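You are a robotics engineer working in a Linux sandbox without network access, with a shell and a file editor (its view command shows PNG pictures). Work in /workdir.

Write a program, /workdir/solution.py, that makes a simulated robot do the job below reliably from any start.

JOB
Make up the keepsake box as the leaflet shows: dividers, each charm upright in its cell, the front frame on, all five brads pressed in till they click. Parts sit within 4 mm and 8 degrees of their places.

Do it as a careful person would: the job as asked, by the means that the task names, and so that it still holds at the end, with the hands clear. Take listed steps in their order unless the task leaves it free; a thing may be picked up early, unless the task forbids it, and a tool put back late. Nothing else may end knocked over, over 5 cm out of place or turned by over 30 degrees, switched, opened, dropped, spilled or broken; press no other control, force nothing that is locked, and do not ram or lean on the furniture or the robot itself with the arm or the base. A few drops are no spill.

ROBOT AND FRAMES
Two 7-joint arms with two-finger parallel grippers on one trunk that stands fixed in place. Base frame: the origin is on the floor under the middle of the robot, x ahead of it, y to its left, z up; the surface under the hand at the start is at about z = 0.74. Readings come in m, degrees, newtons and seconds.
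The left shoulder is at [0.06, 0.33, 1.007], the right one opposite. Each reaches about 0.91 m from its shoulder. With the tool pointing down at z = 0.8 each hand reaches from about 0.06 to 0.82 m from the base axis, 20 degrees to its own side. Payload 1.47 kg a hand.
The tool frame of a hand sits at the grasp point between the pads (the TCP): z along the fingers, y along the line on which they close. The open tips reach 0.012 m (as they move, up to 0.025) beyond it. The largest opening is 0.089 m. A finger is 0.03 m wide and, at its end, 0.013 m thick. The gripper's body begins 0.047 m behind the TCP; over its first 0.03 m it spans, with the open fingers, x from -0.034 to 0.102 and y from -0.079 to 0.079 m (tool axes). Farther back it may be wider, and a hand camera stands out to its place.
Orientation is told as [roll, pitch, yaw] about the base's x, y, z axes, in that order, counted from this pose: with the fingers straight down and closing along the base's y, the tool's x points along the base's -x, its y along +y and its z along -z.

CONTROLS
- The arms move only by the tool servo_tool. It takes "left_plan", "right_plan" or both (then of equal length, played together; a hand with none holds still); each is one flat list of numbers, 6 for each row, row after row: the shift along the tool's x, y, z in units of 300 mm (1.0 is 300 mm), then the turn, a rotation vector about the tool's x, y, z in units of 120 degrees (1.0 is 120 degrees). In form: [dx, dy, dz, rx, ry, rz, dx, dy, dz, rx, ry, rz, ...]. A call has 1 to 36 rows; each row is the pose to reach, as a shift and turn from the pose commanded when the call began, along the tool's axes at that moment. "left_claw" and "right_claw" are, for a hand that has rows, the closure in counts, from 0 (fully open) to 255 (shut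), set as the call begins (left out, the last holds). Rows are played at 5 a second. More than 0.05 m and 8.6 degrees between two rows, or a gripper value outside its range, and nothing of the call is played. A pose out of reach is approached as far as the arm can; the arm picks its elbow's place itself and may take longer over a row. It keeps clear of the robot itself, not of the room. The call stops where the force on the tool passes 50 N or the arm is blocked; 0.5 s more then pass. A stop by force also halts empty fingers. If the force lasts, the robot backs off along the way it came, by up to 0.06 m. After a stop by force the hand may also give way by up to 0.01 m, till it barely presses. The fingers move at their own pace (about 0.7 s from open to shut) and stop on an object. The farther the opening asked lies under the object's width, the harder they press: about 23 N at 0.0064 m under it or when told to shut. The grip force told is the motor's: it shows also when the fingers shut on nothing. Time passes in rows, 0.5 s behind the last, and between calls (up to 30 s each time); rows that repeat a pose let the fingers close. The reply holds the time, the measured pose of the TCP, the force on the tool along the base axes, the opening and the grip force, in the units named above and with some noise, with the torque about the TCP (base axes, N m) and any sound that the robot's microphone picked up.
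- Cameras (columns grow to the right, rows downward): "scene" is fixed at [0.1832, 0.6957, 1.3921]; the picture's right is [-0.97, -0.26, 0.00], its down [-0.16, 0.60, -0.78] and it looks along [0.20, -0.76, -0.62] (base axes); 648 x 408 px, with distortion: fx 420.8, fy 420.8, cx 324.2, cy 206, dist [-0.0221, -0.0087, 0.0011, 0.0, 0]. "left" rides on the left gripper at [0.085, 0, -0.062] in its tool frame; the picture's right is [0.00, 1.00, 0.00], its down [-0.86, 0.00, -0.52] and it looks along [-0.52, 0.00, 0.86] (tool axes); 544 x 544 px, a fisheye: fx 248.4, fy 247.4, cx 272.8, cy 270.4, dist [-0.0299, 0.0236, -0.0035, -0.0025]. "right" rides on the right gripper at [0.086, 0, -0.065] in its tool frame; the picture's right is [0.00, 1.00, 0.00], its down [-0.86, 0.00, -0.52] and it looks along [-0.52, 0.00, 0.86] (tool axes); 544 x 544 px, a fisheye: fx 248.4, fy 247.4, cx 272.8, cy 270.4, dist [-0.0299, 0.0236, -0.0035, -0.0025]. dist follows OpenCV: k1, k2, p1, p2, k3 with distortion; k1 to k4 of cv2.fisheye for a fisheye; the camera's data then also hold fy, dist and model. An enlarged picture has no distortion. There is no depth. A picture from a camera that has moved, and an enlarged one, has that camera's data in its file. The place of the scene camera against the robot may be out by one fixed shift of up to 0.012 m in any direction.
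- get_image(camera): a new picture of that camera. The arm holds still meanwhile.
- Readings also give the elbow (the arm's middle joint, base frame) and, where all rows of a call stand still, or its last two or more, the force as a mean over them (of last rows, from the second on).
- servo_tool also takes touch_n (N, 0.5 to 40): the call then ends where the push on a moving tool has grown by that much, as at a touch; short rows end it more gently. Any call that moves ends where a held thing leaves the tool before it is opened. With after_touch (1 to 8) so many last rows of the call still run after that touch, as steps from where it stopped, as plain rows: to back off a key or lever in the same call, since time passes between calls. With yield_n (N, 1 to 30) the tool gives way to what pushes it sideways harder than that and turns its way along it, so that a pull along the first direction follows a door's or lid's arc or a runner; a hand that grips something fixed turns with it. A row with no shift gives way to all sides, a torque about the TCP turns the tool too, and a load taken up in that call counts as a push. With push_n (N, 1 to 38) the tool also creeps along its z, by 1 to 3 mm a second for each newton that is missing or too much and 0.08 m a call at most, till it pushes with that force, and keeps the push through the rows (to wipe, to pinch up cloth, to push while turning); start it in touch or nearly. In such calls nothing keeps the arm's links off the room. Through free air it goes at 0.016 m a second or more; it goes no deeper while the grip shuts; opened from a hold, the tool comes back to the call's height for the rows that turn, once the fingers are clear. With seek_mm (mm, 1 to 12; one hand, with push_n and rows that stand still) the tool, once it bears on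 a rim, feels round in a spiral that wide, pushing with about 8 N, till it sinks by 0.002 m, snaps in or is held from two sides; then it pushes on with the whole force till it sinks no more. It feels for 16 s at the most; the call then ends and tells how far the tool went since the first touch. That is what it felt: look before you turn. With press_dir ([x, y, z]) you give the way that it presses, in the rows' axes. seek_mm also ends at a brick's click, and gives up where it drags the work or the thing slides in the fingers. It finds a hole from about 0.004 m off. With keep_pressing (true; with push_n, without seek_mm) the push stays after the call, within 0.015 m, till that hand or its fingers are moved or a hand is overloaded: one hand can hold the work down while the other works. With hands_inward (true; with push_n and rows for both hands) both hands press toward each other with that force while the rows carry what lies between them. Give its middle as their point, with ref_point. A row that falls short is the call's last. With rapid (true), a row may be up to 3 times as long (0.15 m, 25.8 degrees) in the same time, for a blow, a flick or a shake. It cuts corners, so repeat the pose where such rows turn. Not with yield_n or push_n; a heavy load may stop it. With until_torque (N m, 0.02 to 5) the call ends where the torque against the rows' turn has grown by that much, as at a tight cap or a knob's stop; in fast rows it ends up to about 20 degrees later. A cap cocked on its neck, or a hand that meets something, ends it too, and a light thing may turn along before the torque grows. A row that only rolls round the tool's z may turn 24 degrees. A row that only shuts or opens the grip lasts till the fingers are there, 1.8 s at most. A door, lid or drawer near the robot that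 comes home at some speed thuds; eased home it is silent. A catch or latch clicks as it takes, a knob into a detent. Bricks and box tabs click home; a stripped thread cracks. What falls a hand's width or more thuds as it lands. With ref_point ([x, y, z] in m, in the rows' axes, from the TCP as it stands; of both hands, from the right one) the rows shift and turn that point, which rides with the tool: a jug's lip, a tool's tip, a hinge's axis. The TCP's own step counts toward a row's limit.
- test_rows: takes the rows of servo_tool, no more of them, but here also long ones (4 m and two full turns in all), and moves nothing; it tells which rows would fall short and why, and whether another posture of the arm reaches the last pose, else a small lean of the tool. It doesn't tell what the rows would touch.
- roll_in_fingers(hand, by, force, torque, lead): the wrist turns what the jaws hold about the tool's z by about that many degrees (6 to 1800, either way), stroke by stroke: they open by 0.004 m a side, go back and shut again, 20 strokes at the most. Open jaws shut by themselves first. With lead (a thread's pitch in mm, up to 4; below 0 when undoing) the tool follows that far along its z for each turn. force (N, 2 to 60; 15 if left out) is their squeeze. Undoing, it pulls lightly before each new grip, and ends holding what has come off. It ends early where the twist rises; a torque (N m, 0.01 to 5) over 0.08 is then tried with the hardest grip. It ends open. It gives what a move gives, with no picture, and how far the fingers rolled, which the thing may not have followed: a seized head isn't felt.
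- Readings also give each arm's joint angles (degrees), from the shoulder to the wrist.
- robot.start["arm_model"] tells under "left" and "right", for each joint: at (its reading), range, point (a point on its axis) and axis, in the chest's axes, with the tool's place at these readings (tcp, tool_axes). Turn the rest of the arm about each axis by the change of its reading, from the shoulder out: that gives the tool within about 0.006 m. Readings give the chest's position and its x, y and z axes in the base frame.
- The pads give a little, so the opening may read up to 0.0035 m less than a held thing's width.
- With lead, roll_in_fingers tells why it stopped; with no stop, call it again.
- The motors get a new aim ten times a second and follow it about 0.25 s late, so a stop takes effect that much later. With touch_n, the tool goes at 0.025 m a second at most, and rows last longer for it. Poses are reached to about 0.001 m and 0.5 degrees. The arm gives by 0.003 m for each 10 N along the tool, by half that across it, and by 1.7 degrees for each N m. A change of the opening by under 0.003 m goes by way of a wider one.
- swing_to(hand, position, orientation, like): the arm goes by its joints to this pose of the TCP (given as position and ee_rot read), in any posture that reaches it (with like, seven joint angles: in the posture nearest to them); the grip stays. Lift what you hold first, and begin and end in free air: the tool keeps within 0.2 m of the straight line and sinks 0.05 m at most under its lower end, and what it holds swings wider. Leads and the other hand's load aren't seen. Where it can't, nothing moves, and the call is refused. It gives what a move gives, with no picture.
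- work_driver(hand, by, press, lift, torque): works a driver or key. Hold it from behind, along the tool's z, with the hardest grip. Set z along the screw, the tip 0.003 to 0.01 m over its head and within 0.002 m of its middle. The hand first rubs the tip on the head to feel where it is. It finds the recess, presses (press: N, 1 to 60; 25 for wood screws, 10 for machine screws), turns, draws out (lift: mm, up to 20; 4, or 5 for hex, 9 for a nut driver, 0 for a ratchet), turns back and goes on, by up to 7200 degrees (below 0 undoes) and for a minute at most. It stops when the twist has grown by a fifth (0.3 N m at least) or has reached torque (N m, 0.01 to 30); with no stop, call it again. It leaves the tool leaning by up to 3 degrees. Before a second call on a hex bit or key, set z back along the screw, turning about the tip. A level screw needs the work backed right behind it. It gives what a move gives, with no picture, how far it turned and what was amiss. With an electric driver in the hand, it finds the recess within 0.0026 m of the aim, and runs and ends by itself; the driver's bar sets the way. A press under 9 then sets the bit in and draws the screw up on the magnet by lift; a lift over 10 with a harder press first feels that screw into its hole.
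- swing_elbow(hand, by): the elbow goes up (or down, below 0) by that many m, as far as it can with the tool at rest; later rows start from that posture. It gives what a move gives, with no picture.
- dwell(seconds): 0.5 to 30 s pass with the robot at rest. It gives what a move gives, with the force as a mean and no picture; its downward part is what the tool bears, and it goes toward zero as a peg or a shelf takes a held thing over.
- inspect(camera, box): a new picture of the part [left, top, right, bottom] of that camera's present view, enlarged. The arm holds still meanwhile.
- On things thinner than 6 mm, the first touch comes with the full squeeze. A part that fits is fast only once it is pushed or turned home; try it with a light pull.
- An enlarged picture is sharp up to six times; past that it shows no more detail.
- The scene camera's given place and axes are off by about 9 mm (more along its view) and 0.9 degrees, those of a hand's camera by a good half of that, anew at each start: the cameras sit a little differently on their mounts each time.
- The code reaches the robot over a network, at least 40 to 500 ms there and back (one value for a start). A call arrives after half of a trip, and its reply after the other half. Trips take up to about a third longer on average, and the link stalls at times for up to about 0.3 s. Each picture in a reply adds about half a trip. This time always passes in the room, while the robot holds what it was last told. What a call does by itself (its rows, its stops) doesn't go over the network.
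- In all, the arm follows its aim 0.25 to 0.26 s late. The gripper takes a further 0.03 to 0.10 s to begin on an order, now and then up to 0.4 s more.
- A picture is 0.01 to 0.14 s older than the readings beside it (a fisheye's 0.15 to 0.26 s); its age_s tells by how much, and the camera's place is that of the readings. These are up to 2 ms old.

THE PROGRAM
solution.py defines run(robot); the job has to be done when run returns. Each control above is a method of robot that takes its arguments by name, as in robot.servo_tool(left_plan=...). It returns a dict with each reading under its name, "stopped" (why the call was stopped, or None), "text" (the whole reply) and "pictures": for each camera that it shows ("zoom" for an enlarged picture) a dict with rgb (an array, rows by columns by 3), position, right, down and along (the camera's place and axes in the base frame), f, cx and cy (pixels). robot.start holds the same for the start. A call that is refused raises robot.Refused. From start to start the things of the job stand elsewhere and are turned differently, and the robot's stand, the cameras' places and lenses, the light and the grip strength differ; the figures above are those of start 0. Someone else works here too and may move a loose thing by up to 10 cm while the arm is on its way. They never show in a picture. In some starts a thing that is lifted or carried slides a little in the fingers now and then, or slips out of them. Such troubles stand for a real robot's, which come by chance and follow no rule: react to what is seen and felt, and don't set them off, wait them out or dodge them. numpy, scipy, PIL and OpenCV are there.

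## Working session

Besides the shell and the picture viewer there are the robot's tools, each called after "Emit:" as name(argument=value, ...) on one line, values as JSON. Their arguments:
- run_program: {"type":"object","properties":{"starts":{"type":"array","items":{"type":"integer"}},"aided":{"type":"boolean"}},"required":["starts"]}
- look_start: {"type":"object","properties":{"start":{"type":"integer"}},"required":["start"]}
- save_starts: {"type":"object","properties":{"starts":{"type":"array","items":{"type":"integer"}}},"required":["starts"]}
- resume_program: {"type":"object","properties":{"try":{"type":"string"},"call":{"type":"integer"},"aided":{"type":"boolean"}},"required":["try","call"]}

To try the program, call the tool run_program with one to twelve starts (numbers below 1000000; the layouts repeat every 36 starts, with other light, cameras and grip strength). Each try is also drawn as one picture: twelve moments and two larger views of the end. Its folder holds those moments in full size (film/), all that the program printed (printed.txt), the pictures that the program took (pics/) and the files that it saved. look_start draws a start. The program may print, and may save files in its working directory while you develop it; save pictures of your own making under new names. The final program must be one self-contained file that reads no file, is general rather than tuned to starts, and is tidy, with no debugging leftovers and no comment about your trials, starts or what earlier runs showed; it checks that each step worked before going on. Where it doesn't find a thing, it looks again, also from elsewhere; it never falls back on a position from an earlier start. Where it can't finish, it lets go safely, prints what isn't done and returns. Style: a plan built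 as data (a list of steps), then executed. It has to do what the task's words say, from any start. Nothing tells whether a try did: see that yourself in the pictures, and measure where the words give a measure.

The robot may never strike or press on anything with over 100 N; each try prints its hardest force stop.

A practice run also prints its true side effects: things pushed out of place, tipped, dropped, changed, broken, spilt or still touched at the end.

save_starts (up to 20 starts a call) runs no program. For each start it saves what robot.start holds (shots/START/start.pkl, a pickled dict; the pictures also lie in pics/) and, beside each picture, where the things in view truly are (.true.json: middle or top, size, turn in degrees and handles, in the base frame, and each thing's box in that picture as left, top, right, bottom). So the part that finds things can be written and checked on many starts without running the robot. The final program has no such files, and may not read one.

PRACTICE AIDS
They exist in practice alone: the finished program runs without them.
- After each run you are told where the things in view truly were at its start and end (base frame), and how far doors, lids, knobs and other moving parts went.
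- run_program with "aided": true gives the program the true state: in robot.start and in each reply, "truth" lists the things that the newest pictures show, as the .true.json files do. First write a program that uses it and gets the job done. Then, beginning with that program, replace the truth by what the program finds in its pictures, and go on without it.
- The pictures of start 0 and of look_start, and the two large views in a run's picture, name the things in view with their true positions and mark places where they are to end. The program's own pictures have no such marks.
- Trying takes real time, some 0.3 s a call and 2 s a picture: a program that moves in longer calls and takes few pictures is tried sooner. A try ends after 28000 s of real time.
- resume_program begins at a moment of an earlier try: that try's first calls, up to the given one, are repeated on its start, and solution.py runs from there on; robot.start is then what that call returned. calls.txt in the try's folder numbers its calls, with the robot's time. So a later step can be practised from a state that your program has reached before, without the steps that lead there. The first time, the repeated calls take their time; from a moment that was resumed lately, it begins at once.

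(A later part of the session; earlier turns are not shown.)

Emit:
run_program(starts=[108,110,111,113,114,115,117,118,119,120,121,123])

```text
start 108: the program ran to its end; ended at 2760 s after 1172 calls; force stops 0; side effects: none; picture: runs/022_start108/film.png
truly, at the start (base frame, m): long divider middle [0.299, -0.23, 0.756], turned -90.0 degrees; long divider middle [0.257, -0.23, 0.756], turned -90.0 degrees; short divider middle [0.299, 0.005, 0.756], turned -90.0 degrees; short divider middle [0.257, 0.005, 0.756], turned -90.0 degrees; blue snowflake mount middle [0.657, -0.338, 0.753], turned -46.0 degrees; yellow balloon mount middle [0.365, -0.155, 0.762], turned -90.0 degrees; green bird mount middle [0.496, -0.438, 0.753], turned 26.0 degrees; pink cat mount middle [0.279, -0.363, 0.76], turned 101.0 degrees; red heart mount middle [0.583, -0.25, 0.758], turned 154.0 degrees; cream birdcage mount middle [0.447, -0.326, 0.762], turned -92.0 degrees; teal key mount middle [0.385, -0.431, 0.753], turned 43.0 degrees; purple flower mount middle [0.505, -0.142, 0.762], turned 170.0 degrees; orange camera mount middle [0.359, -0.234, 0.762], turned 76.0 degrees; front frame middle [0.443, 0.248, 0.757], turned -90.0 degrees; brass brad middle [0.281, 0.34, 0.766], turned -90.0 degrees; brass brad middle [0.281, 0.293, 0.766], turned -90.0 degrees
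truly, at the end (base frame, m): long divider middle [0.47, 0.004, 0.761], turned -93.0 degrees; long divider middle [0.421, 0.006, 0.761], turned 88.0 degrees; short divider middle [0.447, 0.034, 0.761], turned 177.0 degrees; short divider middle [0.444, -0.023, 0.761], turned 178.0 degrees; blue snowflake mount middle [0.497, 0.059, 0.767], turned -93.0 degrees; yellow balloon mount middle [0.494, 0.002, 0.767], turned -92.0 degrees; green bird mount middle [0.491, -0.053, 0.767], turned -92.0 degrees; pink cat mount middle [0.447, 0.062, 0.767], turned -93.0 degrees; red heart mount middle [0.446, 0.004, 0.767], turned -92.0 degrees; cream birdcage mount middle [0.443, -0.051, 0.767], turned -92.0 degrees; teal key mount middle [0.399, 0.064, 0.767], turned -92.0 degrees; purple flower mount middle [0.397, 0.007, 0.767], turned -92.0 degrees; orange camera mount middle [0.393, -0.05, 0.767], turned -93.0 degrees; front frame middle [0.445, 0.005, 0.774], turned -92.0 degrees; brass brad middle [0.36, -0.085, 0.779], turned -93.0 degrees; brass brad middle [0.367, 0.103, 0.779], turned 143.0 degrees

start 110: the program ran to its end; ended at 941 s after 509 calls; force stops 0; side effects: none; picture: runs/022_start110/film.png
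truly, at the start (base frame, m): long divider middle [0.399, -0.33, 0.756], turned -90.0 degrees; long divider middle [0.357, -0.33, 0.756], turned -90.0 degrees; short divider middle [0.399, -0.095, 0.756], turned -90.0 degrees; short divider middle [0.357, -0.095, 0.756], turned -90.0 degrees; blue snowflake mount middle [0.451, -0.526, 0.753], turned 43.0 degrees; yellow balloon mount middle [0.535, -0.315, 0.762], turned -4.0 degrees; green bird mount middle [0.589, -0.512, 0.753], turned 26.0 degrees; pink cat mount middle [0.365, -0.472, 0.758], turned 25.0 degrees; red heart mount middle [0.618, -0.28, 0.762], turned 57.0 degrees; cream birdcage mount middle [0.465, -0.336, 0.762], turned -91.0 degrees; teal key mount middle [0.72, -0.439, 0.753], turned 102.0 degrees; purple flower mount middle [0.553, -0.389, 0.762], turned -90.0 degrees; orange camera mount middle [0.616, -0.394, 0.762], turned -3.0 degrees; front frame middle [0.543, 0.148, 0.757], turned -90.0 degrees; brass brad middle [0.381, 0.24, 0.766], turned -90.0 degrees; brass brad middle [0.381, 0.193, 0.766], turned -90.0 degrees
truly, at the end (base frame, m): long divider middle [0.564, -0.095, 0.761], turned -90.0 degrees; long divider middle [0.515, -0.095, 0.761], turned -90.0 degrees; short divider middle [0.539, -0.066, 0.761], turned 0.0 degrees; short divider middle [0.539, -0.124, 0.761], turned 0.0 degrees; blue snowflake mount middle [0.588, -0.037, 0.767], turned 90.0 degrees; yellow balloon mount middle [0.588, -0.093, 0.767], turned -90.0 degrees; green bird mount middle [0.588, -0.151, 0.767], turned -90.0 degrees; pink cat mount middle [0.539, -0.038, 0.767], turned -90.0 degrees; red heart mount middle [0.54, -0.094, 0.767], turned -90.0 degrees; cream birdcage mount middle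 [0.539, -0.152, 0.767], turned -90.0 degrees; teal key mount middle [0.489, -0.037, 0.767], turned -90.0 degrees; purple flower mount middle [0.489, -0.095, 0.767], turned -89.0 degrees; orange camera mount middle [0.49, -0.152, 0.767], turned -90.0 degrees; front frame middle [0.539, -0.095, 0.774], turned -90.0 degrees; brass brad middle [0.456, -0.001, 0.779], turned -105.0 degrees; brass brad middle [0.621, -0.188, 0.779], turned 90.0 degrees

start 111: the program ran to its end; ended at 970 s after 513 calls; force stops 0; side effects: none; picture: runs/022_start111/film.png
truly, at the start (base frame, m): long divider middle [0.399, -0.33, 0.756], turned -90.0 degrees; long divider middle [0.357, -0.33, 0.756], turned -90.0 degrees; short divider middle [0.399, -0.095, 0.756], turned -90.0 degrees; short divider middle [0.357, -0.095, 0.756], turned -90.0 degrees; blue snowflake mount middle [0.526, -0.243, 0.762], turned -172.0 degrees; yellow balloon mount middle [0.597, -0.257, 0.762], turned 89.0 degrees; green bird mount middle [0.703, -0.427, 0.753], turned 128.0 degrees; pink cat mount middle [0.496, -0.426, 0.762], turned -77.0 degrees; red heart mount middle [0.37, -0.469, 0.759], turned 123.0 degrees; cream birdcage mount middle [0.465, -0.336, 0.762], turned -91.0 degrees; teal key mount middle [0.617, -0.527, 0.753], turned -150.0 degrees; purple flower mount middle [0.605, -0.346, 0.762], turned -112.0 degrees; orange camera mount middle [0.576, -0.421, 0.762], turned 41.0 degrees; front frame middle [0.543, 0.148, 0.757], turned -90.0 degrees; brass brad middle [0.381, 0.24, 0.766], turned -90.0 degrees; brass brad middle [0.381, 0.193, 0.766], turned -90.0 degrees
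truly, at the end (base frame, m): long divider middle [0.563, -0.092, 0.761], turned -89.0 degrees; long divider middle [0.514, -0.092, 0.761], turned -89.0 degrees; short divider middle [0.538, -0.064, 0.761], turned 1.0 degrees; short divider middle [0.539, -0.121, 0.761], turned 1.0 degrees; blue snowflake mount middle [0.587, -0.034, 0.767], turned -89.0 degrees; yellow balloon mount middle [0.588, -0.093, 0.767], turned -89.0 degrees; green bird mount middle [0.589, -0.148, 0.767], turned -89.0 degrees; pink cat mount middle [0.538, -0.035, 0.767], turned -90.0 degrees; red heart mount middle [0.539, -0.092, 0.767], turned -89.0 degrees; cream birdcage mount middle [0.541, -0.15, 0.767], turned -89.0 degrees; teal key mount middle [0.488, -0.036, 0.767], turned -90.0 degrees; purple flower mount middle [0.49, -0.093, 0.767], turned -92.0 degrees; orange camera mount middle [0.492, -0.15, 0.767], turned -90.0 degrees; front frame middle [0.539, -0.092, 0.774], turned -89.0 degrees; brass brad middle [0.457, -0.188, 0.779], turned -149.0 degrees; brass brad middle [0.456, 0.0, 0.779], turned 179.0 degrees

start 113: the program ran to its end; ended at 1128 s after 542 calls; force stops 0; side effects: none; picture: runs/022_start113/film.png
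truly, at the start (base frame, m): long divider middle [0.449, -0.28, 0.756], turned -90.0 degrees; long divider middle [0.407, -0.28, 0.756], turned -90.0 degrees; short divider middle [0.449, -0.045, 0.756], turned -90.0 degrees; short divider middle [0.407, -0.045, 0.756], turned -90.0 degrees; blue snowflake mount middle [0.58, -0.32, 0.762], turned 21.0 degrees; yellow balloon mount middle [0.515, -0.205, 0.762], turned -90.0 degrees; green bird mount middle [0.437, -0.421, 0.759], turned -20.0 degrees; pink cat mount middle [0.515, -0.367, 0.762], turned -93.0 degrees; red heart mount middle [0.819, -0.352, 0.753], turned -178.0 degrees; cream birdcage mount middle [0.737, -0.474, 0.753], turned -56.0 degrees; teal key mount middle [0.665, -0.367, 0.762], turned -88.0 degrees; purple flower mount middle [0.667, -0.256, 0.762], turned -163.0 degrees; orange camera mount middle [0.585, -0.238, 0.762], turned 111.0 degrees; front frame middle [0.584, 0.217, 0.757], turned -165.0 degrees; brass brad middle [0.431, 0.29, 0.766], turned -90.0 degrees; brass brad middle [0.431, 0.243, 0.766], turned -90.0 degrees
truly, at the end (base frame, m): long divider middle [0.613, -0.048, 0.761], turned -91.0 degrees; long divider middle [0.564, -0.047, 0.761], turned -91.0 degrees; short divider middle [0.589, -0.019, 0.761], turned 179.0 degrees; short divider middle [0.588, -0.076, 0.761], turned -1.0 degrees; blue snowflake mount middle [0.638, 0.009, 0.767], turned -91.0 degrees; yellow balloon mount middle [0.638, -0.047, 0.767], turned -91.0 degrees; green bird mount middle [0.636, -0.104, 0.767], turned -91.0 degrees; pink cat mount middle [0.59, 0.009, 0.767], turned -91.0 degrees; red heart mount middle [0.589, -0.046, 0.767], turned -91.0 degrees; cream birdcage mount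 middle [0.589, -0.105, 0.767], turned -91.0 degrees; teal key mount middle [0.542, 0.01, 0.767], turned -91.0 degrees; purple flower mount middle [0.54, -0.046, 0.767], turned 92.0 degrees; orange camera mount middle [0.539, -0.104, 0.767], turned -91.0 degrees; front frame middle [0.589, -0.048, 0.774], turned -91.0 degrees; brass brad middle [0.505, -0.14, 0.779], turned 72.0 degrees; brass brad middle [0.508, 0.048, 0.779], turned 2.0 degrees

start 114: the program ran to its end; ended at 1148 s after 507 calls; force stops 0; side effects: none; picture: runs/022_start114/film.png
truly, at the start (base frame, m): long divider middle [0.299, -0.23, 0.756], turned -90.0 degrees; long divider middle [0.257, -0.23, 0.756], turned -90.0 degrees; short divider middle [0.299, 0.005, 0.756], turned -90.0 degrees; short divider middle [0.257, 0.005, 0.756], turned -90.0 degrees; blue snowflake mount middle [0.65, -0.337, 0.753], turned -47.0 degrees; yellow balloon mount middle [0.423, -0.216, 0.762], turned 87.0 degrees; green bird mount middle [0.515, -0.236, 0.762], turned -86.0 degrees; pink cat mount middle [0.334, -0.353, 0.762], turned 10.0 degrees; red heart mount middle [0.627, -0.246, 0.753], turned -171.0 degrees; cream birdcage mount middle [0.346, -0.27, 0.762], turned 173.0 degrees; teal key mount middle [0.466, -0.321, 0.762], turned -35.0 degrees; purple flower mount middle [0.531, -0.16, 0.762], turned 63.0 degrees; orange camera mount middle [0.448, -0.412, 0.753], turned -140.0 degrees; front frame middle [0.443, 0.248, 0.757], turned -90.0 degrees; brass brad middle [0.281, 0.34, 0.766], turned -90.0 degrees; brass brad middle [0.281, 0.293, 0.766], turned -90.0 degrees
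truly, at the end (base frame, m): long divider middle [0.461, 0.003, 0.761], turned -90.0 degrees; long divider middle [0.412, 0.003, 0.761], turned -90.0 degrees; short divider middle [0.437, 0.031, 0.761], turned 180.0 degrees; short divider middle [0.436, -0.026, 0.761], turned 180.0 degrees; blue snowflake mount middle [0.485, 0.059, 0.767], turned -90.0 degrees; yellow balloon mount middle [0.485, 0.002, 0.767], turned -90.0 degrees; green bird mount middle [0.486, -0.054, 0.767], turned -90.0 degrees; pink cat mount middle [0.437, 0.059, 0.767], turned -90.0 degrees; red heart mount middle [0.436, 0.003, 0.767], turned -90.0 degrees; cream birdcage mount middle [0.437, -0.056, 0.767], turned -90.0 degrees; teal key mount middle [0.386, 0.059, 0.767], turned -90.0 degrees; purple flower mount middle [0.387, 0.003, 0.767], turned 90.0 degrees; orange camera mount middle [0.386, -0.055, 0.767], turned -89.0 degrees; front frame middle [0.436, 0.002, 0.774], turned -90.0 degrees; brass brad middle [0.354, -0.091, 0.779], turned 150.0 degrees; brass brad middle [0.355, 0.097, 0.779], turned 149.0 degrees

start 115: the program ran to its end; ended at 1274 s after 679 calls; force stops 0; side effects: none; picture: runs/022_start115/film.png
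truly, at the start (base frame, m): long divider middle [0.299, -0.23, 0.756], turned -90.0 degrees; long divider middle [0.257, -0.23, 0.756], turned -90.0 degrees; short divider middle [0.299, 0.005, 0.756], turned -90.0 degrees; short divider middle [0.257, 0.005, 0.756], turned -90.0 degrees; blue snowflake mount middle [0.524, -0.148, 0.762], turned -38.0 degrees; yellow balloon mount middle [0.341, -0.273, 0.762], turned -90.0 degrees; green bird mount middle [0.515, -0.236, 0.762], turned -86.0 degrees; pink cat mount middle [0.602, -0.404, 0.753], turned -103.0 degrees; red heart mount middle [0.421, -0.42, 0.753], turned -110.0 degrees; cream birdcage mount middle [0.297, -0.362, 0.76], turned 14.0 degrees; teal key mount middle [0.441, -0.148, 0.762], turned 67.0 degrees; purple flower mount middle [0.442, -0.231, 0.762], turned -105.0 degrees; orange camera mount middle [0.638, -0.298, 0.753], turned 168.0 degrees; front frame middle [0.443, 0.248, 0.757], turned -90.0 degrees; brass brad middle [0.328, 0.342, 0.764], turned 76.0 degrees; brass brad middle [0.281, 0.293, 0.766], turned -90.0 degrees
truly, at the end (base frame, m): long divider middle [0.464, 0.004, 0.761], turned -91.0 degrees; long divider middle [0.415, 0.005, 0.761], turned -91.0 degrees; short divider middle [0.439, 0.033, 0.761], turned -1.0 degrees; short divider middle [0.438, -0.024, 0.761], turned 179.0 degrees; blue snowflake mount middle [0.488, 0.06, 0.767], turned 89.0 degrees; yellow balloon mount middle [0.488, 0.002, 0.767], turned -91.0 degrees; green bird mount middle [0.487, -0.055, 0.767], turned -91.0 degrees; pink cat mount middle [0.441, 0.061, 0.767], turned -91.0 degrees; red heart mount middle [0.439, 0.003, 0.767], turned -91.0 degrees; cream birdcage mount middle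 [0.437, -0.052, 0.767], turned -91.0 degrees; teal key mount middle [0.39, 0.062, 0.767], turned -91.0 degrees; purple flower mount middle [0.39, 0.005, 0.767], turned 89.0 degrees; orange camera mount middle [0.39, -0.053, 0.767], turned -91.0 degrees; front frame middle [0.439, 0.005, 0.774], turned -91.0 degrees; brass brad middle [0.355, -0.088, 0.779], turned -31.0 degrees; brass brad middle [0.359, 0.1, 0.779], turned 120.0 degrees

start 117: the program ran to its end; ended at 2750 s after 1067 calls; force stops 0; side effects: keep brad on the floor; picture: runs/022_start117/film.png
truly, at the start (base frame, m): long divider middle [0.399, -0.23, 0.756], turned -90.0 degrees; long divider middle [0.357, -0.23, 0.756], turned -90.0 degrees; short divider middle [0.399, 0.005, 0.756], turned -90.0 degrees; short divider middle [0.357, 0.005, 0.756], turned -90.0 degrees; blue snowflake mount middle [0.715, -0.367, 0.753], turned 152.0 degrees; yellow balloon mount middle [0.465, -0.155, 0.762], turned -90.0 degrees; green bird mount middle [0.72, -0.242, 0.753], turned -93.0 degrees; pink cat mount middle [0.51, -0.27, 0.762], turned 49.0 degrees; red heart mount middle [0.607, -0.235, 0.762], turned 54.0 degrees; cream birdcage mount middle [0.377, -0.375, 0.758], turned -152.0 degrees; teal key mount middle [0.596, -0.329, 0.762], turned -41.0 degrees; purple flower mount middle [0.54, -0.155, 0.762], turned -93.0 degrees; orange camera mount middle [0.458, -0.434, 0.753], turned 72.0 degrees; front frame middle [0.543, 0.248, 0.757], turned -90.0 degrees; brass brad middle [0.381, 0.34, 0.766], turned -90.0 degrees; brass brad middle [0.381, 0.293, 0.766], turned -90.0 degrees
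truly, at the end (base frame, m): long divider middle [0.559, 0.006, 0.761], turned -90.0 degrees; long divider middle [0.509, 0.007, 0.761], turned -90.0 degrees; short divider middle [0.534, 0.035, 0.761], turned 180.0 degrees; short divider middle [0.534, -0.022, 0.761], turned 180.0 degrees; blue snowflake mount middle [0.583, 0.062, 0.767], turned 90.0 degrees; yellow balloon mount middle [0.583, 0.006, 0.767], turned -91.0 degrees; green bird mount middle [0.582, -0.051, 0.767], turned -90.0 degrees; pink cat mount middle [0.535, 0.063, 0.767], turned -90.0 degrees; red heart mount middle [0.535, 0.006, 0.767], turned -90.0 degrees; cream birdcage mount middle [0.533, -0.05, 0.767], turned -90.0 degrees; teal key mount middle [0.485, 0.063, 0.767], turned -90.0 degrees; purple flower mount middle [0.485, 0.007, 0.767], turned 90.0 degrees; orange camera mount middle [0.484, -0.051, 0.767], turned -90.0 degrees; front frame middle [0.534, 0.007, 0.774], turned -90.0 degrees; brass brad middle [0.381, 0.34, 0.766], turned -90.0 degrees; brass brad middle [0.381, 0.293, 0.766], turned -90.0 degrees

start 118: the program ran to its end; ended at 1083 s after 552 calls; force stops 0; side effects: none; picture: runs/022_start118/film.png
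truly, at the start (base frame, m): long divider middle [0.449, -0.23, 0.756], turned -90.0 degrees; long divider middle [0.407, -0.23, 0.756], turned -90.0 degrees; short divider middle [0.449, 0.005, 0.756], turned -90.0 degrees; short divider middle [0.407, 0.005, 0.756], turned -90.0 degrees; blue snowflake mount middle [0.516, -0.399, 0.753], turned -37.0 degrees; yellow balloon mount middle [0.515, -0.155, 0.762], turned -90.0 degrees; green bird mount middle [0.604, -0.376, 0.758], turned -70.0 degrees; pink cat mount middle [0.433, -0.391, 0.753], turned 67.0 degrees; red heart mount middle [0.665, -0.155, 0.762], turned -89.0 degrees; cream birdcage mount middle [0.496, -0.24, 0.762], turned 168.0 degrees; teal key mount middle [0.702, -0.307, 0.762], turned -166.0 degrees; purple flower mount middle [0.6, -0.135, 0.762], turned -167.0 degrees; orange camera mount middle [0.586, -0.3, 0.762], turned -138.0 degrees; front frame middle [0.593, 0.248, 0.757], turned -90.0 degrees; brass brad middle [0.431, 0.34, 0.766], turned -90.0 degrees; brass brad middle [0.431, 0.293, 0.766], turned -90.0 degrees
truly, at the end (base frame, m): long divider middle [0.613, 0.003, 0.761], turned -90.0 degrees; long divider middle [0.564, 0.003, 0.761], turned -90.0 degrees; short divider middle [0.588, 0.032, 0.761], turned 180.0 degrees; short divider middle [0.588, -0.025, 0.761], turned 180.0 degrees; blue snowflake mount middle [0.638, 0.06, 0.767], turned 90.0 degrees; yellow balloon mount middle [0.637, 0.002, 0.767], turned -90.0 degrees; green bird mount middle [0.638, -0.053, 0.767], turned -90.0 degrees; pink cat mount middle [0.589, 0.06, 0.767], turned -90.0 degrees; red heart mount middle [0.589, 0.002, 0.767], turned -90.0 degrees; cream birdcage mount middle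 [0.588, -0.053, 0.767], turned -90.0 degrees; teal key mount middle [0.539, 0.061, 0.767], turned -90.0 degrees; purple flower mount middle [0.539, 0.004, 0.767], turned -90.0 degrees; orange camera mount middle [0.539, -0.055, 0.767], turned -90.0 degrees; front frame middle [0.589, 0.003, 0.774], turned -90.0 degrees; brass brad middle [0.507, 0.098, 0.779], turned -151.0 degrees; brass brad middle [0.67, -0.091, 0.779], turned -45.0 degrees

start 119: the program ran to its end; ended at 1335 s after 520 calls; force stops 0; side effects: none; picture: runs/022_start119/film.png
truly, at the start (base frame, m): long divider middle [0.349, -0.33, 0.756], turned -90.0 degrees; long divider middle [0.307, -0.33, 0.756], turned -90.0 degrees; short divider middle [0.349, -0.095, 0.756], turned -90.0 degrees; short divider middle [0.307, -0.095, 0.756], turned -90.0 degrees; blue snowflake mount middle [0.694, -0.512, 0.753], turned 22.0 degrees; yellow balloon mount middle [0.411, -0.24, 0.762], turned 60.0 degrees; green bird mount middle [0.565, -0.336, 0.762], turned -86.0 degrees; pink cat mount middle [0.415, -0.417, 0.762], turned -93.0 degrees; red heart mount middle [0.392, -0.515, 0.753], turned 23.0 degrees; cream birdcage mount middle [0.629, -0.409, 0.758], turned -69.0 degrees; teal key mount middle [0.545, -0.523, 0.753], turned -74.0 degrees; purple flower mount middle [0.49, -0.255, 0.762], turned -93.0 degrees; orange camera mount middle [0.444, -0.333, 0.762], turned -71.0 degrees; front frame middle [0.493, 0.148, 0.757], turned -90.0 degrees; brass brad middle [0.324, 0.292, 0.755], turned -159.0 degrees; brass brad middle [0.331, 0.193, 0.766], turned -90.0 degrees
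truly, at the end (base frame, m): long divider middle [0.513, -0.093, 0.761], turned -89.0 degrees; long divider middle [0.463, -0.093, 0.761], turned 91.0 degrees; short divider middle [0.487, -0.065, 0.761], turned -180.0 degrees; short divider middle [0.488, -0.122, 0.761], turned -179.0 degrees; blue snowflake mount middle [0.535, -0.036, 0.767], turned -89.0 degrees; yellow balloon mount middle [0.537, -0.093, 0.767], turned -89.0 degrees; green bird mount middle [0.538, -0.15, 0.767], turned -89.0 degrees; pink cat mount middle [0.488, -0.037, 0.767], turned -89.0 degrees; red heart mount middle [0.489, -0.093, 0.767], turned -90.0 degrees; cream birdcage mount middle [0.489, -0.151, 0.767], turned -90.0 degrees; teal key mount middle [0.438, -0.037, 0.767], turned -90.0 degrees; purple flower mount middle [0.438, -0.093, 0.767], turned 90.0 degrees; orange camera mount middle [0.441, -0.151, 0.767], turned -89.0 degrees; front frame middle [0.487, -0.093, 0.774], turned -90.0 degrees; brass brad middle [0.324, 0.292, 0.755], turned -159.0 degrees; brass brad middle [0.405, 0.0, 0.779], turned 152.0 degrees

start 120: the program ran to its end; ended at 983 s after 558 calls; force stops 0; side effects: none; picture: runs/022_start120/film.png
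truly, at the start (base frame, m): long divider middle [0.449, -0.28, 0.756], turned -90.0 degrees; long divider middle [0.401, -0.279, 0.756], turned -84.0 degrees; short divider middle [0.449, -0.045, 0.756], turned -90.0 degrees; short divider middle [0.407, -0.045, 0.756], turned -90.0 degrees; blue snowflake mount middle [0.54, -0.473, 0.753], turned -95.0 degrees; yellow balloon mount middle [0.498, -0.198, 0.762], turned -55.0 degrees; green bird mount middle [0.494, -0.28, 0.762], turned -15.0 degrees; pink cat mount middle [0.657, -0.346, 0.762], turned 159.0 degrees; red heart mount middle [0.665, -0.205, 0.762], turned -89.0 degrees; cream birdcage mount middle [0.597, -0.219, 0.762], turned 87.0 degrees; teal key mount middle [0.454, -0.433, 0.758], turned -66.0 degrees; purple flower mount middle [0.732, -0.402, 0.758], turned -42.0 degrees; orange camera mount middle [0.59, -0.286, 0.762], turned -87.0 degrees; front frame middle [0.593, 0.198, 0.757], turned -90.0 degrees; brass brad middle [0.417, 0.283, 0.766], turned -120.0 degrees; brass brad middle [0.431, 0.243, 0.766], turned -90.0 degrees
truly, at the end (base frame, m): long divider middle [0.614, -0.045, 0.761], turned -90.0 degrees; long divider middle [0.565, -0.044, 0.761], turned -90.0 degrees; short divider middle [0.589, -0.016, 0.761], turned 179.0 degrees; short divider middle [0.589, -0.073, 0.761], turned 0.0 degrees; blue snowflake mount middle [0.638, 0.013, 0.767], turned 89.0 degrees; yellow balloon mount middle [0.639, -0.044, 0.767], turned -90.0 degrees; green bird mount middle [0.639, -0.102, 0.767], turned -91.0 degrees; pink cat mount middle [0.59, 0.013, 0.767], turned -90.0 degrees; red heart mount middle [0.589, -0.045, 0.767], turned -91.0 degrees; cream birdcage mount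 middle [0.589, -0.102, 0.767], turned -90.0 degrees; teal key mount middle [0.54, 0.012, 0.767], turned -90.0 degrees; purple flower mount middle [0.539, -0.043, 0.767], turned -91.0 degrees; orange camera mount middle [0.541, -0.101, 0.767], turned -91.0 degrees; front frame middle [0.59, -0.045, 0.774], turned -90.0 degrees; brass brad middle [0.507, -0.138, 0.779], turned -87.0 degrees; brass brad middle [0.508, 0.05, 0.779], turned -87.0 degrees

start 121: the program ran to its end; ended at 1064 s after 573 calls; force stops 0; side effects: none; picture: runs/022_start121/film.png
truly, at the start (base frame, m): long divider middle [0.499, -0.28, 0.756], turned -90.0 degrees; long divider middle [0.457, -0.28, 0.756], turned -90.0 degrees; short divider middle [0.499, -0.045, 0.756], turned -90.0 degrees; short divider middle [0.457, -0.045, 0.756], turned -90.0 degrees; blue snowflake mount middle [0.417, -0.163, 0.759], turned 90.0 degrees; yellow balloon mount middle [0.754, -0.458, 0.753], turned 131.0 degrees; green bird mount middle [0.708, -0.233, 0.762], turned -53.0 degrees; pink cat mount middle [0.565, -0.367, 0.762], turned -93.0 degrees; red heart mount middle [0.86, -0.312, 0.753], turned -117.0 degrees; cream birdcage mount middle [0.544, -0.259, 0.762], turned -11.0 degrees; teal key mount middle [0.675, -0.343, 0.762], turned 134.0 degrees; purple flower mount middle [0.548, -0.465, 0.753], turned 128.0 degrees; orange camera mount middle [0.669, -0.497, 0.753], turned 139.0 degrees; front frame middle [0.643, 0.198, 0.757], turned -90.0 degrees; brass brad middle [0.481, 0.29, 0.766], turned -90.0 degrees; brass brad middle [0.481, 0.243, 0.766], turned -90.0 degrees
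truly, at the end (base frame, m): long divider middle [0.666, -0.043, 0.761], turned -89.0 degrees; long divider middle [0.617, -0.044, 0.761], turned -89.0 degrees; short divider middle [0.641, -0.015, 0.761], turned 1.0 degrees; short divider middle [0.642, -0.072, 0.761], turned 1.0 degrees; blue snowflake mount middle [0.688, 0.014, 0.767], turned -89.0 degrees; yellow balloon mount middle [0.69, -0.044, 0.767], turned -89.0 degrees; green bird mount middle [0.692, -0.1, 0.767], turned -89.0 degrees; pink cat mount middle [0.641, 0.013, 0.767], turned -89.0 degrees; red heart mount middle [0.641, -0.044, 0.767], turned -89.0 degrees; cream birdcage mount middle [0.644, -0.101, 0.767], turned -89.0 degrees; teal key mount middle [0.592, 0.012, 0.767], turned -89.0 degrees; purple flower mount middle [0.594, -0.043, 0.767], turned -89.0 degrees; orange camera mount middle [0.595, -0.103, 0.767], turned -89.0 degrees; front frame middle [0.641, -0.044, 0.774], turned -89.0 degrees; brass brad middle [0.561, -0.139, 0.779], turned 121.0 degrees; brass brad middle [0.558, 0.049, 0.779], turned 167.0 degrees

start 123: the program ran to its end; ended at 1244 s after 609 calls; force stops 0; side effects: none; picture: runs/022_start123/film.png
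truly, at the start (base frame, m): long divider middle [0.299, -0.23, 0.756], turned -90.0 degrees; long divider middle [0.257, -0.23, 0.756], turned -90.0 degrees; short divider middle [0.299, 0.005, 0.756], turned -90.0 degrees; short divider middle [0.257, 0.005, 0.756], turned -90.0 degrees; blue snowflake mount middle [0.327, -0.428, 0.753], turned 139.0 degrees; yellow balloon mount middle [0.455, -0.316, 0.762], turned 95.0 degrees; green bird mount middle [0.515, -0.236, 0.762], turned -86.0 degrees; pink cat mount middle [0.391, -0.267, 0.762], turned 115.0 degrees; red heart mount middle [0.682, -0.34, 0.753], turned 73.0 degrees; cream birdcage mount middle [0.354, -0.141, 0.762], turned -9.0 degrees; teal key mount middle [0.521, -0.367, 0.759], turned -112.0 degrees; purple flower mount middle [0.481, -0.171, 0.762], turned -16.0 degrees; orange camera mount middle [0.484, -0.453, 0.753], turned 63.0 degrees; front frame middle [0.443, 0.248, 0.757], turned -90.0 degrees; brass brad middle [0.318, 0.387, 0.749], turned -107.0 degrees; brass brad middle [0.281, 0.293, 0.766], turned -90.0 degrees
truly, at the end (base frame, m): long divider middle [0.462, 0.004, 0.761], turned -90.0 degrees; long divider middle [0.413, 0.004, 0.761], turned -90.0 degrees; short divider middle [0.438, 0.033, 0.761], turned -180.0 degrees; short divider middle [0.437, -0.025, 0.761], turned -180.0 degrees; blue snowflake mount middle [0.485, 0.061, 0.767], turned -90.0 degrees; yellow balloon mount middle [0.486, 0.004, 0.767], turned -89.0 degrees; green bird mount middle [0.487, -0.052, 0.767], turned -90.0 degrees; pink cat mount middle [0.438, 0.061, 0.767], turned -90.0 degrees; red heart mount middle [0.438, 0.003, 0.767], turned -90.0 degrees; cream birdcage mount middle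 [0.438, -0.053, 0.767], turned -90.0 degrees; teal key mount middle [0.388, 0.062, 0.767], turned -90.0 degrees; purple flower mount middle [0.387, 0.003, 0.767], turned 90.0 degrees; orange camera mount middle [0.388, -0.054, 0.767], turned -89.0 degrees; front frame middle [0.437, 0.005, 0.774], turned -90.0 degrees; brass brad middle [0.356, -0.09, 0.779], turned -51.0 degrees; brass brad middle [0.355, 0.098, 0.779], turned 47.0 degrees
```

```bash
cd /workdir; for d in runs/022_start*; do echo $d $(grep -c snap $d/log.txt); grep '!!\| drag \|hand_over' $d/log.txt | cut -c1-170; done
```

```text
runs/022_start108 5
 521.8 c221  !!PRINT near long divider: the long divider slipped out of the fingers
1293.9 c581  !!PRINT flower brad: the flower brad does not sit right
1538.6 c694  !!PRINT far left brad: the brass brad does not go into its place
1669.5 c741  !!PRINT far left brad: the fingers met something on their way to the brass brad
1698.6 c749  !!PRINT far left brad: the brass brad slipped out of the fingers
1742.1 c768  !!PRINT far left brad: the brass brad slipped out of the fingers
1854.3 c823  !!PRINT far left brad: the brass brad slipped out of the fingers
2306.7 c997  !!PRINT far right brad: the brass brad does not go into its place
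2760.1 c1172 !!END cpu 858 pictures 324 done 25/25
runs/022_start110 5
 550.6 c330  !!PRINT flower charm: the flower charm slipped out of the fingers
 940.5 c509  !!END cpu 224 pictures 164 done 25/25
runs/022_start111 5
 970.4 c513  !!END cpu 222 pictures 167 done 25/25
runs/022_start113 5
 560.2 c280  !!PRINT heart charm: the heart charm slipped out of the fingers
 704.5 c356  !!PRINT flower charm: the flower charm slipped out of the fingers
 916.6 c449  !!PRINT far left brad: the brass brad slipped out of the fingers
1128.3 c542  !!END cpu 271 pictures 174 done 25/25
runs/022_start114 5
1148.0 c506  !!END cpu 176 pictures 160 done 25/25
runs/022_start115 5
 303.8 c190  !!PRINT left short divider: the short divider does not sit right
 446.2 c261  !!PRINT left short divider: the short divider does not go into its place
 642.8 c367  !!PRINT bird charm: the bird charm slipped out of the fingers
 748.2 c431  !!PRINT heart charm: the fingers did not close on the heart charm
1273.8 c679  !!END cpu 242 pictures 198 done 25/25
runs/022_start117 2
 665.1 c316  !!PRINT heart charm: the fingers met something on their way to the heart charm
1249.9 c568  !!PRINT far right brad: the brass brad is nowhere to be seen
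1512.5 c656  !!PRINT far right brad: the brass brad is nowhere to be seen
1815.6 c756  !!PRINT far right brad: the brass brad is nowhere to be seen
2092.6 c848  !!PRINT far right brad: the brass brad is nowhere to be seen
2376.3 c942  !!PRINT far right brad: the brass brad is nowhere to be seen
2745.8 c1065 !!PRINT far right brad: the brass brad is nowhere to be seen
2750.2 c1067 !!PRINT Not done: far right brad, near left brad, near right brad, check the whole box
2750.2 c1067 !!END cpu 1158 pictures 374 done 21/25
runs/022_start118 5
 469.3 c249  !!PRINT balloon charm: the fingers did not close on the balloon charm
1083.2 c552  !!END cpu 235 pictures 173 done 25/25
runs/022_start119 4
 711.4 c308  !!PRINT birdcage charm: the birdcage charm slipped out of the fingers
 716.4 c311  !!PRINT birdcage charm: the right hand did not get to where it was sent (None)
1222.0 c508  !!PRINT near right brad: the right hand did not get to where it was sent (None)
1244.8 c510  !!PRINT near right brad: the right hand did not get to where it was sent (None)
1263.2 c512  !!PRINT near right brad: the right hand did not get to where it was sent (None)
1287.1 c514  !!PRINT near right brad: the right hand did not get to where it was sent (None)
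1308.4 c516  !!PRINT near right brad: the right hand did not get to where it was sent (None)
1329.2 c518  !!PRINT near right brad: the right hand did not get to where it was sent (None)
1334.4 c520  !!PRINT Not done: near right brad, check the whole box
1334.4 c520  !!END cpu 322 pictures 164 done 23/25
runs/022_start120 5
 650.2 c371  !!PRINT camera charm: the camera charm slipped out of the fingers
 735.1 c423  !!PRINT front frame: the fingers did not close on the front frame
 982.6 c558  !!END cpu 220 pictures 176 done 25/25
runs/022_start121 5
 520.8 c294   drag 
 568.7 c318   drag 
 682.5 c377  !!PRINT key charm: the key charm slipped out of the fingers
1064.1 c573  !!END cpu 224 pictures 178 done 25/25
runs/022_start123 6
 440.3 c228  !!PRINT right short divider: the short divider slipped out of the fingers
 481.2 c246   hand_over 
 510.9 c261  !!PRINT right short divider: the left hand did not get to where it was sent (None)
1243.9 c609  !!END cpu 262 pictures 186 done 25/25
```

```bash
cd /workdir; cat dev/lg2.sh; cat dev/show.py; cat dev/load.py; grep -n '#### ' runs/022_start117/log.txt | head -40
```

```text
#!/bin/bash
# lg2.sh RUN from_call to_call
awk -v a="$2" -v b="$3" '{c=substr($2,2)+0} c>=a&&c<=b' /workdir/runs/$1/log.txt | sed -e 's/q \[\([0-9.]*\),.*, \([0-9.]*\)\] moved/q [\1 .. ] moved/' -e 's/servo_tool //' -e 's/ cpu [0-9.]*//' -e 's/ (right hand)//; s/ (left hand)//' -e "s/'touch_n': /t/; s/'push_n': /p/; s/'seek_mm': /s/" -e 's/^ *\([0-9]*\)\.[0-9] \(c[0-9]*\) */\2 /' | grep -v -E '=fit_holes|=box_in_place v[0-9]* True|let_go|free_hands|=release_pose|set_down|put_aside' | cut -c1-140
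# show.py RUN n n n ... : contact sheet of the logged views (no heavy imports)
import sys,glob,pickle,cv2,numpy as np
run=sys.argv[1]; ims=[]
for n in sys.argv[2:]:
    if n.startswith('r'): run=n[1:]; continue
    d=pickle.load(open(sorted(glob.glob(f'/workdir/runs/{run}*/v{int(n):03d}.pkl'))[0],'rb')) ; im=cv2.imdecode(d['jpg'],1)[::-1,::-1,::-1].copy()
    im=cv2.resize(im,(400,400),interpolation=cv2.INTER_AREA); cv2.putText(im,n,(4,22),0,0.7,(0,0,255),2); ims.append(im)
c=min(4,len(ims)); ims+=[ims[0]*0]*(-len(ims)%c)
cv2.imwrite('/workdir/view/a.png',np.vstack([np.hstack(ims[i:i+c]) for i in range(0,len(ims),c)]))
import os; os.environ['OMP_NUM_THREADS']='1'
import glob,pickle,time,sys,json
exec(compile(''.join(open(f).read() for f in sorted(glob.glob('/workdir/src/[a-y]*_*.py'))),'ALL','exec'))
sys.path.insert(0,'/workdir/dev')
from sheet2 import truth,org
np.set_printoptions(precision=4,suppress=True,linewidth=170)
class Fake: pass
def rawview(path,mount=None,white=None):
    d=pickle.load(open(path,'rb')); p=d['picture']
    if mount is None: mount=inverse(d['tool'])@pose(p['position'],Rotation.from_matrix(np.array([p['right'],p['down'],p['along']]).T).as_matrix())@d['mount']
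    v=View(p,d['tool'],mount,np.full(3,200.) if white is None else white,[b.moved(d['tool']) for b in hand_blocks(d['opening'])]); v.meta=d
    return v
def loadview(path):
    d,n=os.path.split(path); h='left' if n.startswith(('left','frame','strip','short','leaf')) else 'right'
    cal=pickle.load(open(f'{d}/{h}_calB.pk','rb'))
    return rawview(path,cal['mount'],cal.get('white'))
DATA=sorted(glob.glob('/workdir/runs/01[12]_start*'),key=lambda d:int(d.split('start')[-1]))
def num(d): return int(d.split('start')[-1])
def truebox(s): o=org(truth(s)); return shift(0.438+o[0],0.005+o[1],0.749)
CH=['blue snowflake','yellow balloon','green bird','pink cat','red heart','cream birdcage','teal key','purple flower','orange camera']
def tpose(t,shape):
    R=turn('z',t['yaw']+90+(90 if shape is SHORT else 0))
    return pose(t['centre'])@R@pose(-shape.middle-(np.array([0,0,1*MM]) if len(shape.trimmings) else 0))
def overlay(kind,view,place,tag='',colour=(0,255,0)):
    im=view.rgb.copy()
    if place is not None:
        p,a,o,c=edge_marks(kind,view,place,1*MM)
        for q,oo,cc in zip(view.project(p),o,c):
            cv2.circle(im,tuple(np.round(q*8).astype(int).tolist()),9,colour if abs(oo)<0.5*MM and cc>.25 else (255,0,255),-1,cv2.LINE_AA,3)
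    im=im[::-1,::-1].copy(); cv2.putText(im,tag,(4,26),0,0.9,(255,0,0),2); return im
def sheet(ims,cols=4,scale=0.7,out='/workdir/view/a.png'):
    ims=[cv2.resize(i,None,fx=scale,fy=scale,interpolation=cv2.INTER_AREA) for i in ims]
    ims+=[ims[0]*0]*(-len(ims)%cols)
    cv2.imwrite(out,np.vstack([np.hstack(ims[i:i+cols]) for i in range(0,len(ims),cols)])[...,::-1])

def groundof(s): return [x.moved(truebox(s)) for x in (*FURNITURE,LEAFLET.moved(LEAFLET_FOOT))]+BOX.blocks(truebox(s))

def rv(run,n):
    d=pickle.load(open(sorted(glob.glob(f'/workdir/runs/{run}*/v{n:03d}.pkl'))[0],'rb')); p=dict(d['picture'],rgb=cv2.imdecode(d['jpg'],1))
    v=View(p,d['tool'],d['mount'],d['white'],[b.moved(d['tool']) for b in hand_blocks(d['opening'])]); v.meta=d; v.n=n; return v
def benchof(v):
    b=Bench.__new__(Bench); b.parts=[Part(k,p,seated=s) for k,p,s in zip(KIT,v.meta['parts'],v.meta['seated'])]; b.box,b.home=v.meta['box'],v.meta['home']; b.frame=b.parts[0]; b.leaflet=LEAFLET.moved(v.meta.get('leaflet',LEAFLET_FOOT)); return b
def rel(v,p):
    e=inverse(v.meta['box'])@p; return '(%.1f %.1f %.1f h%.1f l%.1f)'%(*(e[:3,3]*1000),heading(e),lean(e))
def fullbench(run,n):
    """a bench with arms, as at view n"""
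    v=rv(run,n); st=pickle.load(open(sorted(glob.glob(f'/workdir/runs/{run}*/s0000.pkl'))[0],'rb')); r=Fake(); r.start=st['start']
    b=Bench(r); b.box,b.home=v.meta['box'],v.meta['home']; b.active=b.hands[v.meta['hand']=='right']; b.leaflet=LEAFLET.moved(v.meta.get('leaflet',LEAFLET_FOOT))
    for p,pl,s in zip(b.parts,v.meta['parts'],v.meta['seated']): p.place,p.seated=pl,s
    return v,b
1:   0.0 c0    find_the_box #### find the box
16:  67.4 c36   find_the_leaflet #### find the leaflet
18:  71.6 c39   find_the_parts #### find the parts
94: 290.3 c137  install #### far long divider
113: 332.7 c160  install #### near long divider
134: 387.3 c185  install #### left short divider
152: 442.6 c207  install #### right short divider
170: 491.1 c229  install #### snowflake charm
187: 532.8 c247  install #### balloon charm
205: 566.8 c264  install #### bird charm
221: 600.2 c281  install #### cat charm
239: 636.2 c298  install #### heart charm
248: 665.1 c316  install #### heart charm
267: 698.7 c334  install #### birdcage charm
286: 734.7 c352  install #### key charm
303: 776.3 c370  install #### flower charm
322: 816.0 c388  install #### camera charm
338: 855.7 c405  look_over #### check the dividers and charms
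355: 866.3 c411  install #### front frame
372: 916.5 c433  install #### flower brad
393: 954.2 c453  install #### far left brad
412: 991.1 c471  install #### far right brad
466:1249.9 c568  install #### far right brad
533:1512.5 c656  install #### far right brad
592:1815.6 c756  install #### far right brad
651:2092.6 c848  install #### far right brad
714:2376.3 c942  install #### far right brad
785:2745.8 c1065 clear_the_hands #### clear the hands
```

View /workdir/runs/022_start117/film.png

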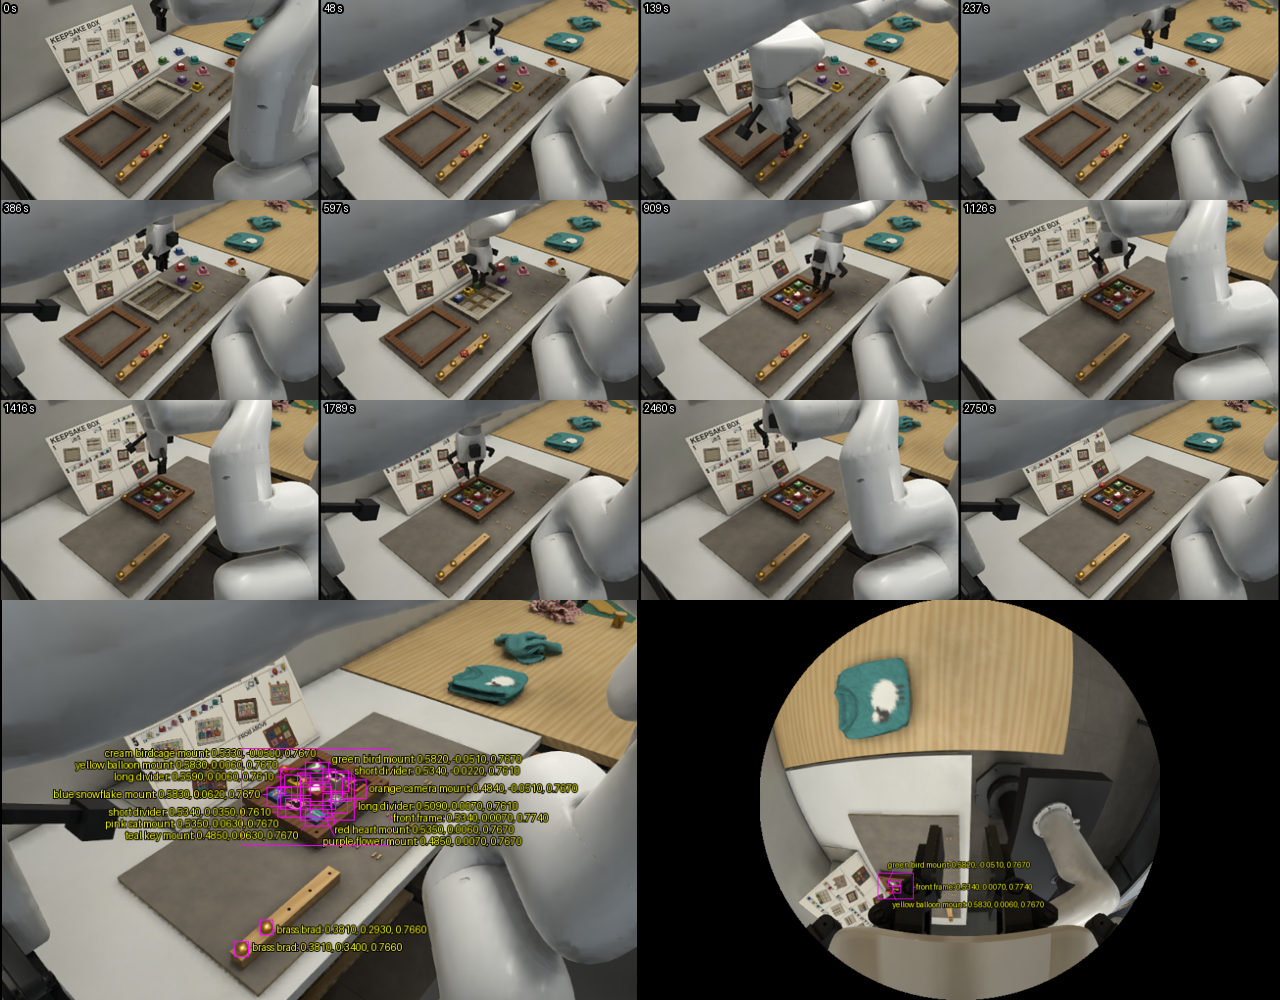

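```bash
cd /workdir; dev/lg2.sh 022_start117 39 137 | grep -i brad;  dev/lg2.sh 022_start117 433 500; cat runs/022_start117/calls.txt | sed -n 470,490p | cut -c1-250
```

```text
c43 cand brad strip 0.59 (-159.1 236.1 11.0 h0.1 l0.0)
c44 =fit brad strip v[17] q 0.59 (-157.2 240.9 0.0 h-0.0 l0.0)
c46 cand flower brad 0.62 (-157.1 239.7 22.6 h0.1 l0.0)
c47 =fit flower brad v[20] q 0.88 (-157.0 240.9 20.0 h30.0 l0.0)
c47 cand brass brad 0.61 (-157.3 334.7 22.1 h0.1 l0.0)
c48 =fit brass brad v[21] q 0.95 (-156.5 336.9 18.9 h0.1 l0.0)
c48 cand brass brad 0.60 (-157.2 288.0 22.1 h0.1 l0.0)
c49 =fit brass brad v[22] q 0.94 (-157.4 287.8 18.8 h0.3 l6.6)
c49 cand brass brad 0.54 (-173.7 188.0 22.1 h0.1 l0.0)
c50 =fit brass brad v[23] q 0.97 (-174.9 185.8 18.4 h4.9 l14.8)
c50 =sweep ['brad strip', 'flower brad', 'brass brad', 'brass brad', 'brass brad']
c56 =fit brad strip v[24, 25] q 0.67 (-157.4 240.4 0.1 h0.0 l0.0)
c62 =fit flower brad v[26, 27] q 0.79 (-157.7 240.8 23.0 h30.1 l0.0)
c68 =fit brass brad v[28, 29] q 0.79 (-157.9 334.6 22.6 h-0.5 l0.0)
c74 =fit brass brad v[30, 31] q 0.84 (-157.8 287.7 23.1 h-0.3 l0.2)
c80 =fit brass brad v[32, 33] q 0.82 (-174.8 188.5 21.1 h8.5 l12.1)
c88 cand brass brad 0.61 (-158.6 148.0 22.1 h0.1 l0.0)
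c89 =fit brass brad v[40] q 0.93 (-159.8 145.6 18.9 h0.7 l0.0)
c89 =sweep ['long divider', 'brass brad']
c104 =fit brass brad v[44, 45] q 0.82 (-158.0 146.6 22.3 h-0.1 l0.0)
c433 =fit front frame v[144, 145] q 0.83 (-1.2 0.3 16.9 h-0.0 l0.0)
c433 move_box (-1.2 0.3 -0.1 h-0.0 l0.0)
c433 install #### flower brad
c433 =next_move right cost 1.9 w 24 slant 0->0 final True goal (82.0 0.0 34.0 h-30.0 l0.0) tip [0.  0.  1.5]
c433 pick flower brad (-156.5 238.4 23.0 h30.6 l0.0)
c437 hoverfit v146 q 0.78 (-156.6 238.9 23.0 h30.5 l0.0)
c438 > r {t4.0} tool (-156.8 239.6 50.5 h-89.4 l0.3) w 31.9 F [-0.1, 0.4, -0.4]  []
c440 =pick True w 22.5
c444 hold v148 q [0.86] moved [-0.1  0.   0.5] [-0.2  1.2 -0. ]
c444 move_box (-0.1 0.4 0.0 h-0.1 l0.0)
c445 > r {t4.0} tool (82.2 -0.9 87.9 h-150.1 l0.8) w 22.5 F [-0.4, -0.1, 0.4]  []
c446 > r {t4.0} tool (82.8 1.1 69.0 h-149.7 l1.1) w 22.5 F [0.3, -0.6, 0.0] row 12: TOUCH []
c447 > r {t4.0} tool (82.6 1.2 68.5 h-149.7 l1.2) w 22.5 F [-0.7, -0.2, 0.5] row 3: TOUCH []
c448 > r {p3} tool (82.3 0.8 62.1 h-149.8 l1.2) w 22.5 F [-2.2, -0.9, 3.3]  ['heard: snap']
c449 > r {t4.0} tool (82.3 0.7 62.2 h-149.8 l1.2) w 22.5 F [-1.5, 0.6, 4.2]  []
c452 move_box (-2.3 -0.2 0.0 h0.2 l0.0)
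c453 homefit flower brad v150 q 0.90 (83.8 0.0 35.6 h29.8 l0.0)
c453 install #### far left brad
c453 =next_move right cost 2.1 w 18 slant 5->5 final True goal (82.0 94.0 34.0 h-105.0 l0.0) tip [-0.0924  0.0924  3.0057]
c453 pick brass brad (-153.5 144.1 22.3 h0.3 l0.0)
c457 hoverfit v151 q 0.87 (-153.1 144.2 22.3 h0.3 l0.0)
c458 > r {t4.0} tool (-152.8 142.2 50.9 h-44.7 l5.0) w 26.4 F [0.2, -0.1, 0.3]  []
c460 =pick True w 17.6
c464 hold v153 q [0.66 .. ] moved [-0.1  0.   0.6] [-0.1  2.3 -0. ]
c464 move_box (-0.2 -0.2 0.0 h0.2 l0.0)
c465 > r {t4.0} tool (81.1 93.5 89.8 h-150.4 l2.7) w 17.6 F [-0.4, 0.0, -0.7]  []
c466 > r {t4.0} tool (82.5 94.6 64.1 h-150.4 l2.7) w 17.6 F [-0.8, -0.9, 0.9]  []
c467 > r {t14} tool (82.7 93.9 62.6 h-150.4 l2.9) w 17.6 F [-1.7, -4.0, 8.6]  ['heard: snap']
c470 move_box (0.7 0.9 0.0 h0.1 l0.0)
c471 homefit brass brad v155 q 0.84 (82.5 93.5 33.7 h0.6 l0.0)
c471 install #### far right brad
c471 =next_move right cost 2.0 w 18 slant 12->0 final True goal (82.0 -94.0 34.0 h150.0 l0.0) tip [0.  0.  1.5]
c471 pick brass brad (-170.2 186.0 21.1 h8.7 l12.1)
c475 hoverfit v156 q 0.07 (-170.2 186.0 21.1 h8.7 l12.1)
c481 =fit brass brad v[157, 158] q 0.00 (-533.1 -9.7 -748.3 h0.3 l0.0)
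c484 =fit brass brad v[157, 158, 159] q 0.00 (-533.1 -9.7 -748.3 h0.3 l0.0)
c484 =pick False w 26.4
c486 sweep right (-169.4 186.2 0.0 h0.3 l0.0) keen False v160
c487 =sweep []
c489 sweep right (-169.4 186.2 0.0 h0.3 l0.0) keen True v161
c490 =sweep []
c492 sweep right (-86.4 317.6 0.0 h0.3 l0.0) keen False v162
c493 =sweep []
c495 sweep right (-85.3 97.6 0.0 h0.3 l0.0) keen False v163
c496 =sweep []
c498 sweep right (-84.2 -142.4 0.0 h0.3 l0.0) keen False v164
c499 =sweep []
470 991.4 s get_image
471 993.1 s inspect
472 998.1 s swing_to
473 1000.2 s servo_tool
474 1001.8 s servo_tool
475 1002.1 s inspect
476 1003.6 s servo_tool
477 1005.0 s servo_tool
478 1005.2 s inspect
479 1008.2 s swing_to
480 1009.6 s servo_tool
481 1009.9 s inspect
482 1015.5 s swing_to
483 1016.9 s servo_tool
484 1017.1 s inspect
485 1020.2 s swing_to
486 1021.6 s servo_tool
487 1021.8 s get_image
488 1024.9 s swing_to
489 1026.2 s servo_tool
490 1026.5 s get_image
```

```bash
cd /workdir; python3 dev/show.py 022_start117 23 32 33 146 151 156 157 160; ls runs/022_start117/film
```

```text
00_0s.png
01_48s.png
02_139s.png
03_237s.png
04_386s.png
05_597s.png
06_909s.png
07_1126s.png
08_1416s.png
09_1789s.png
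10_2460s.png
11_2750s.png
```

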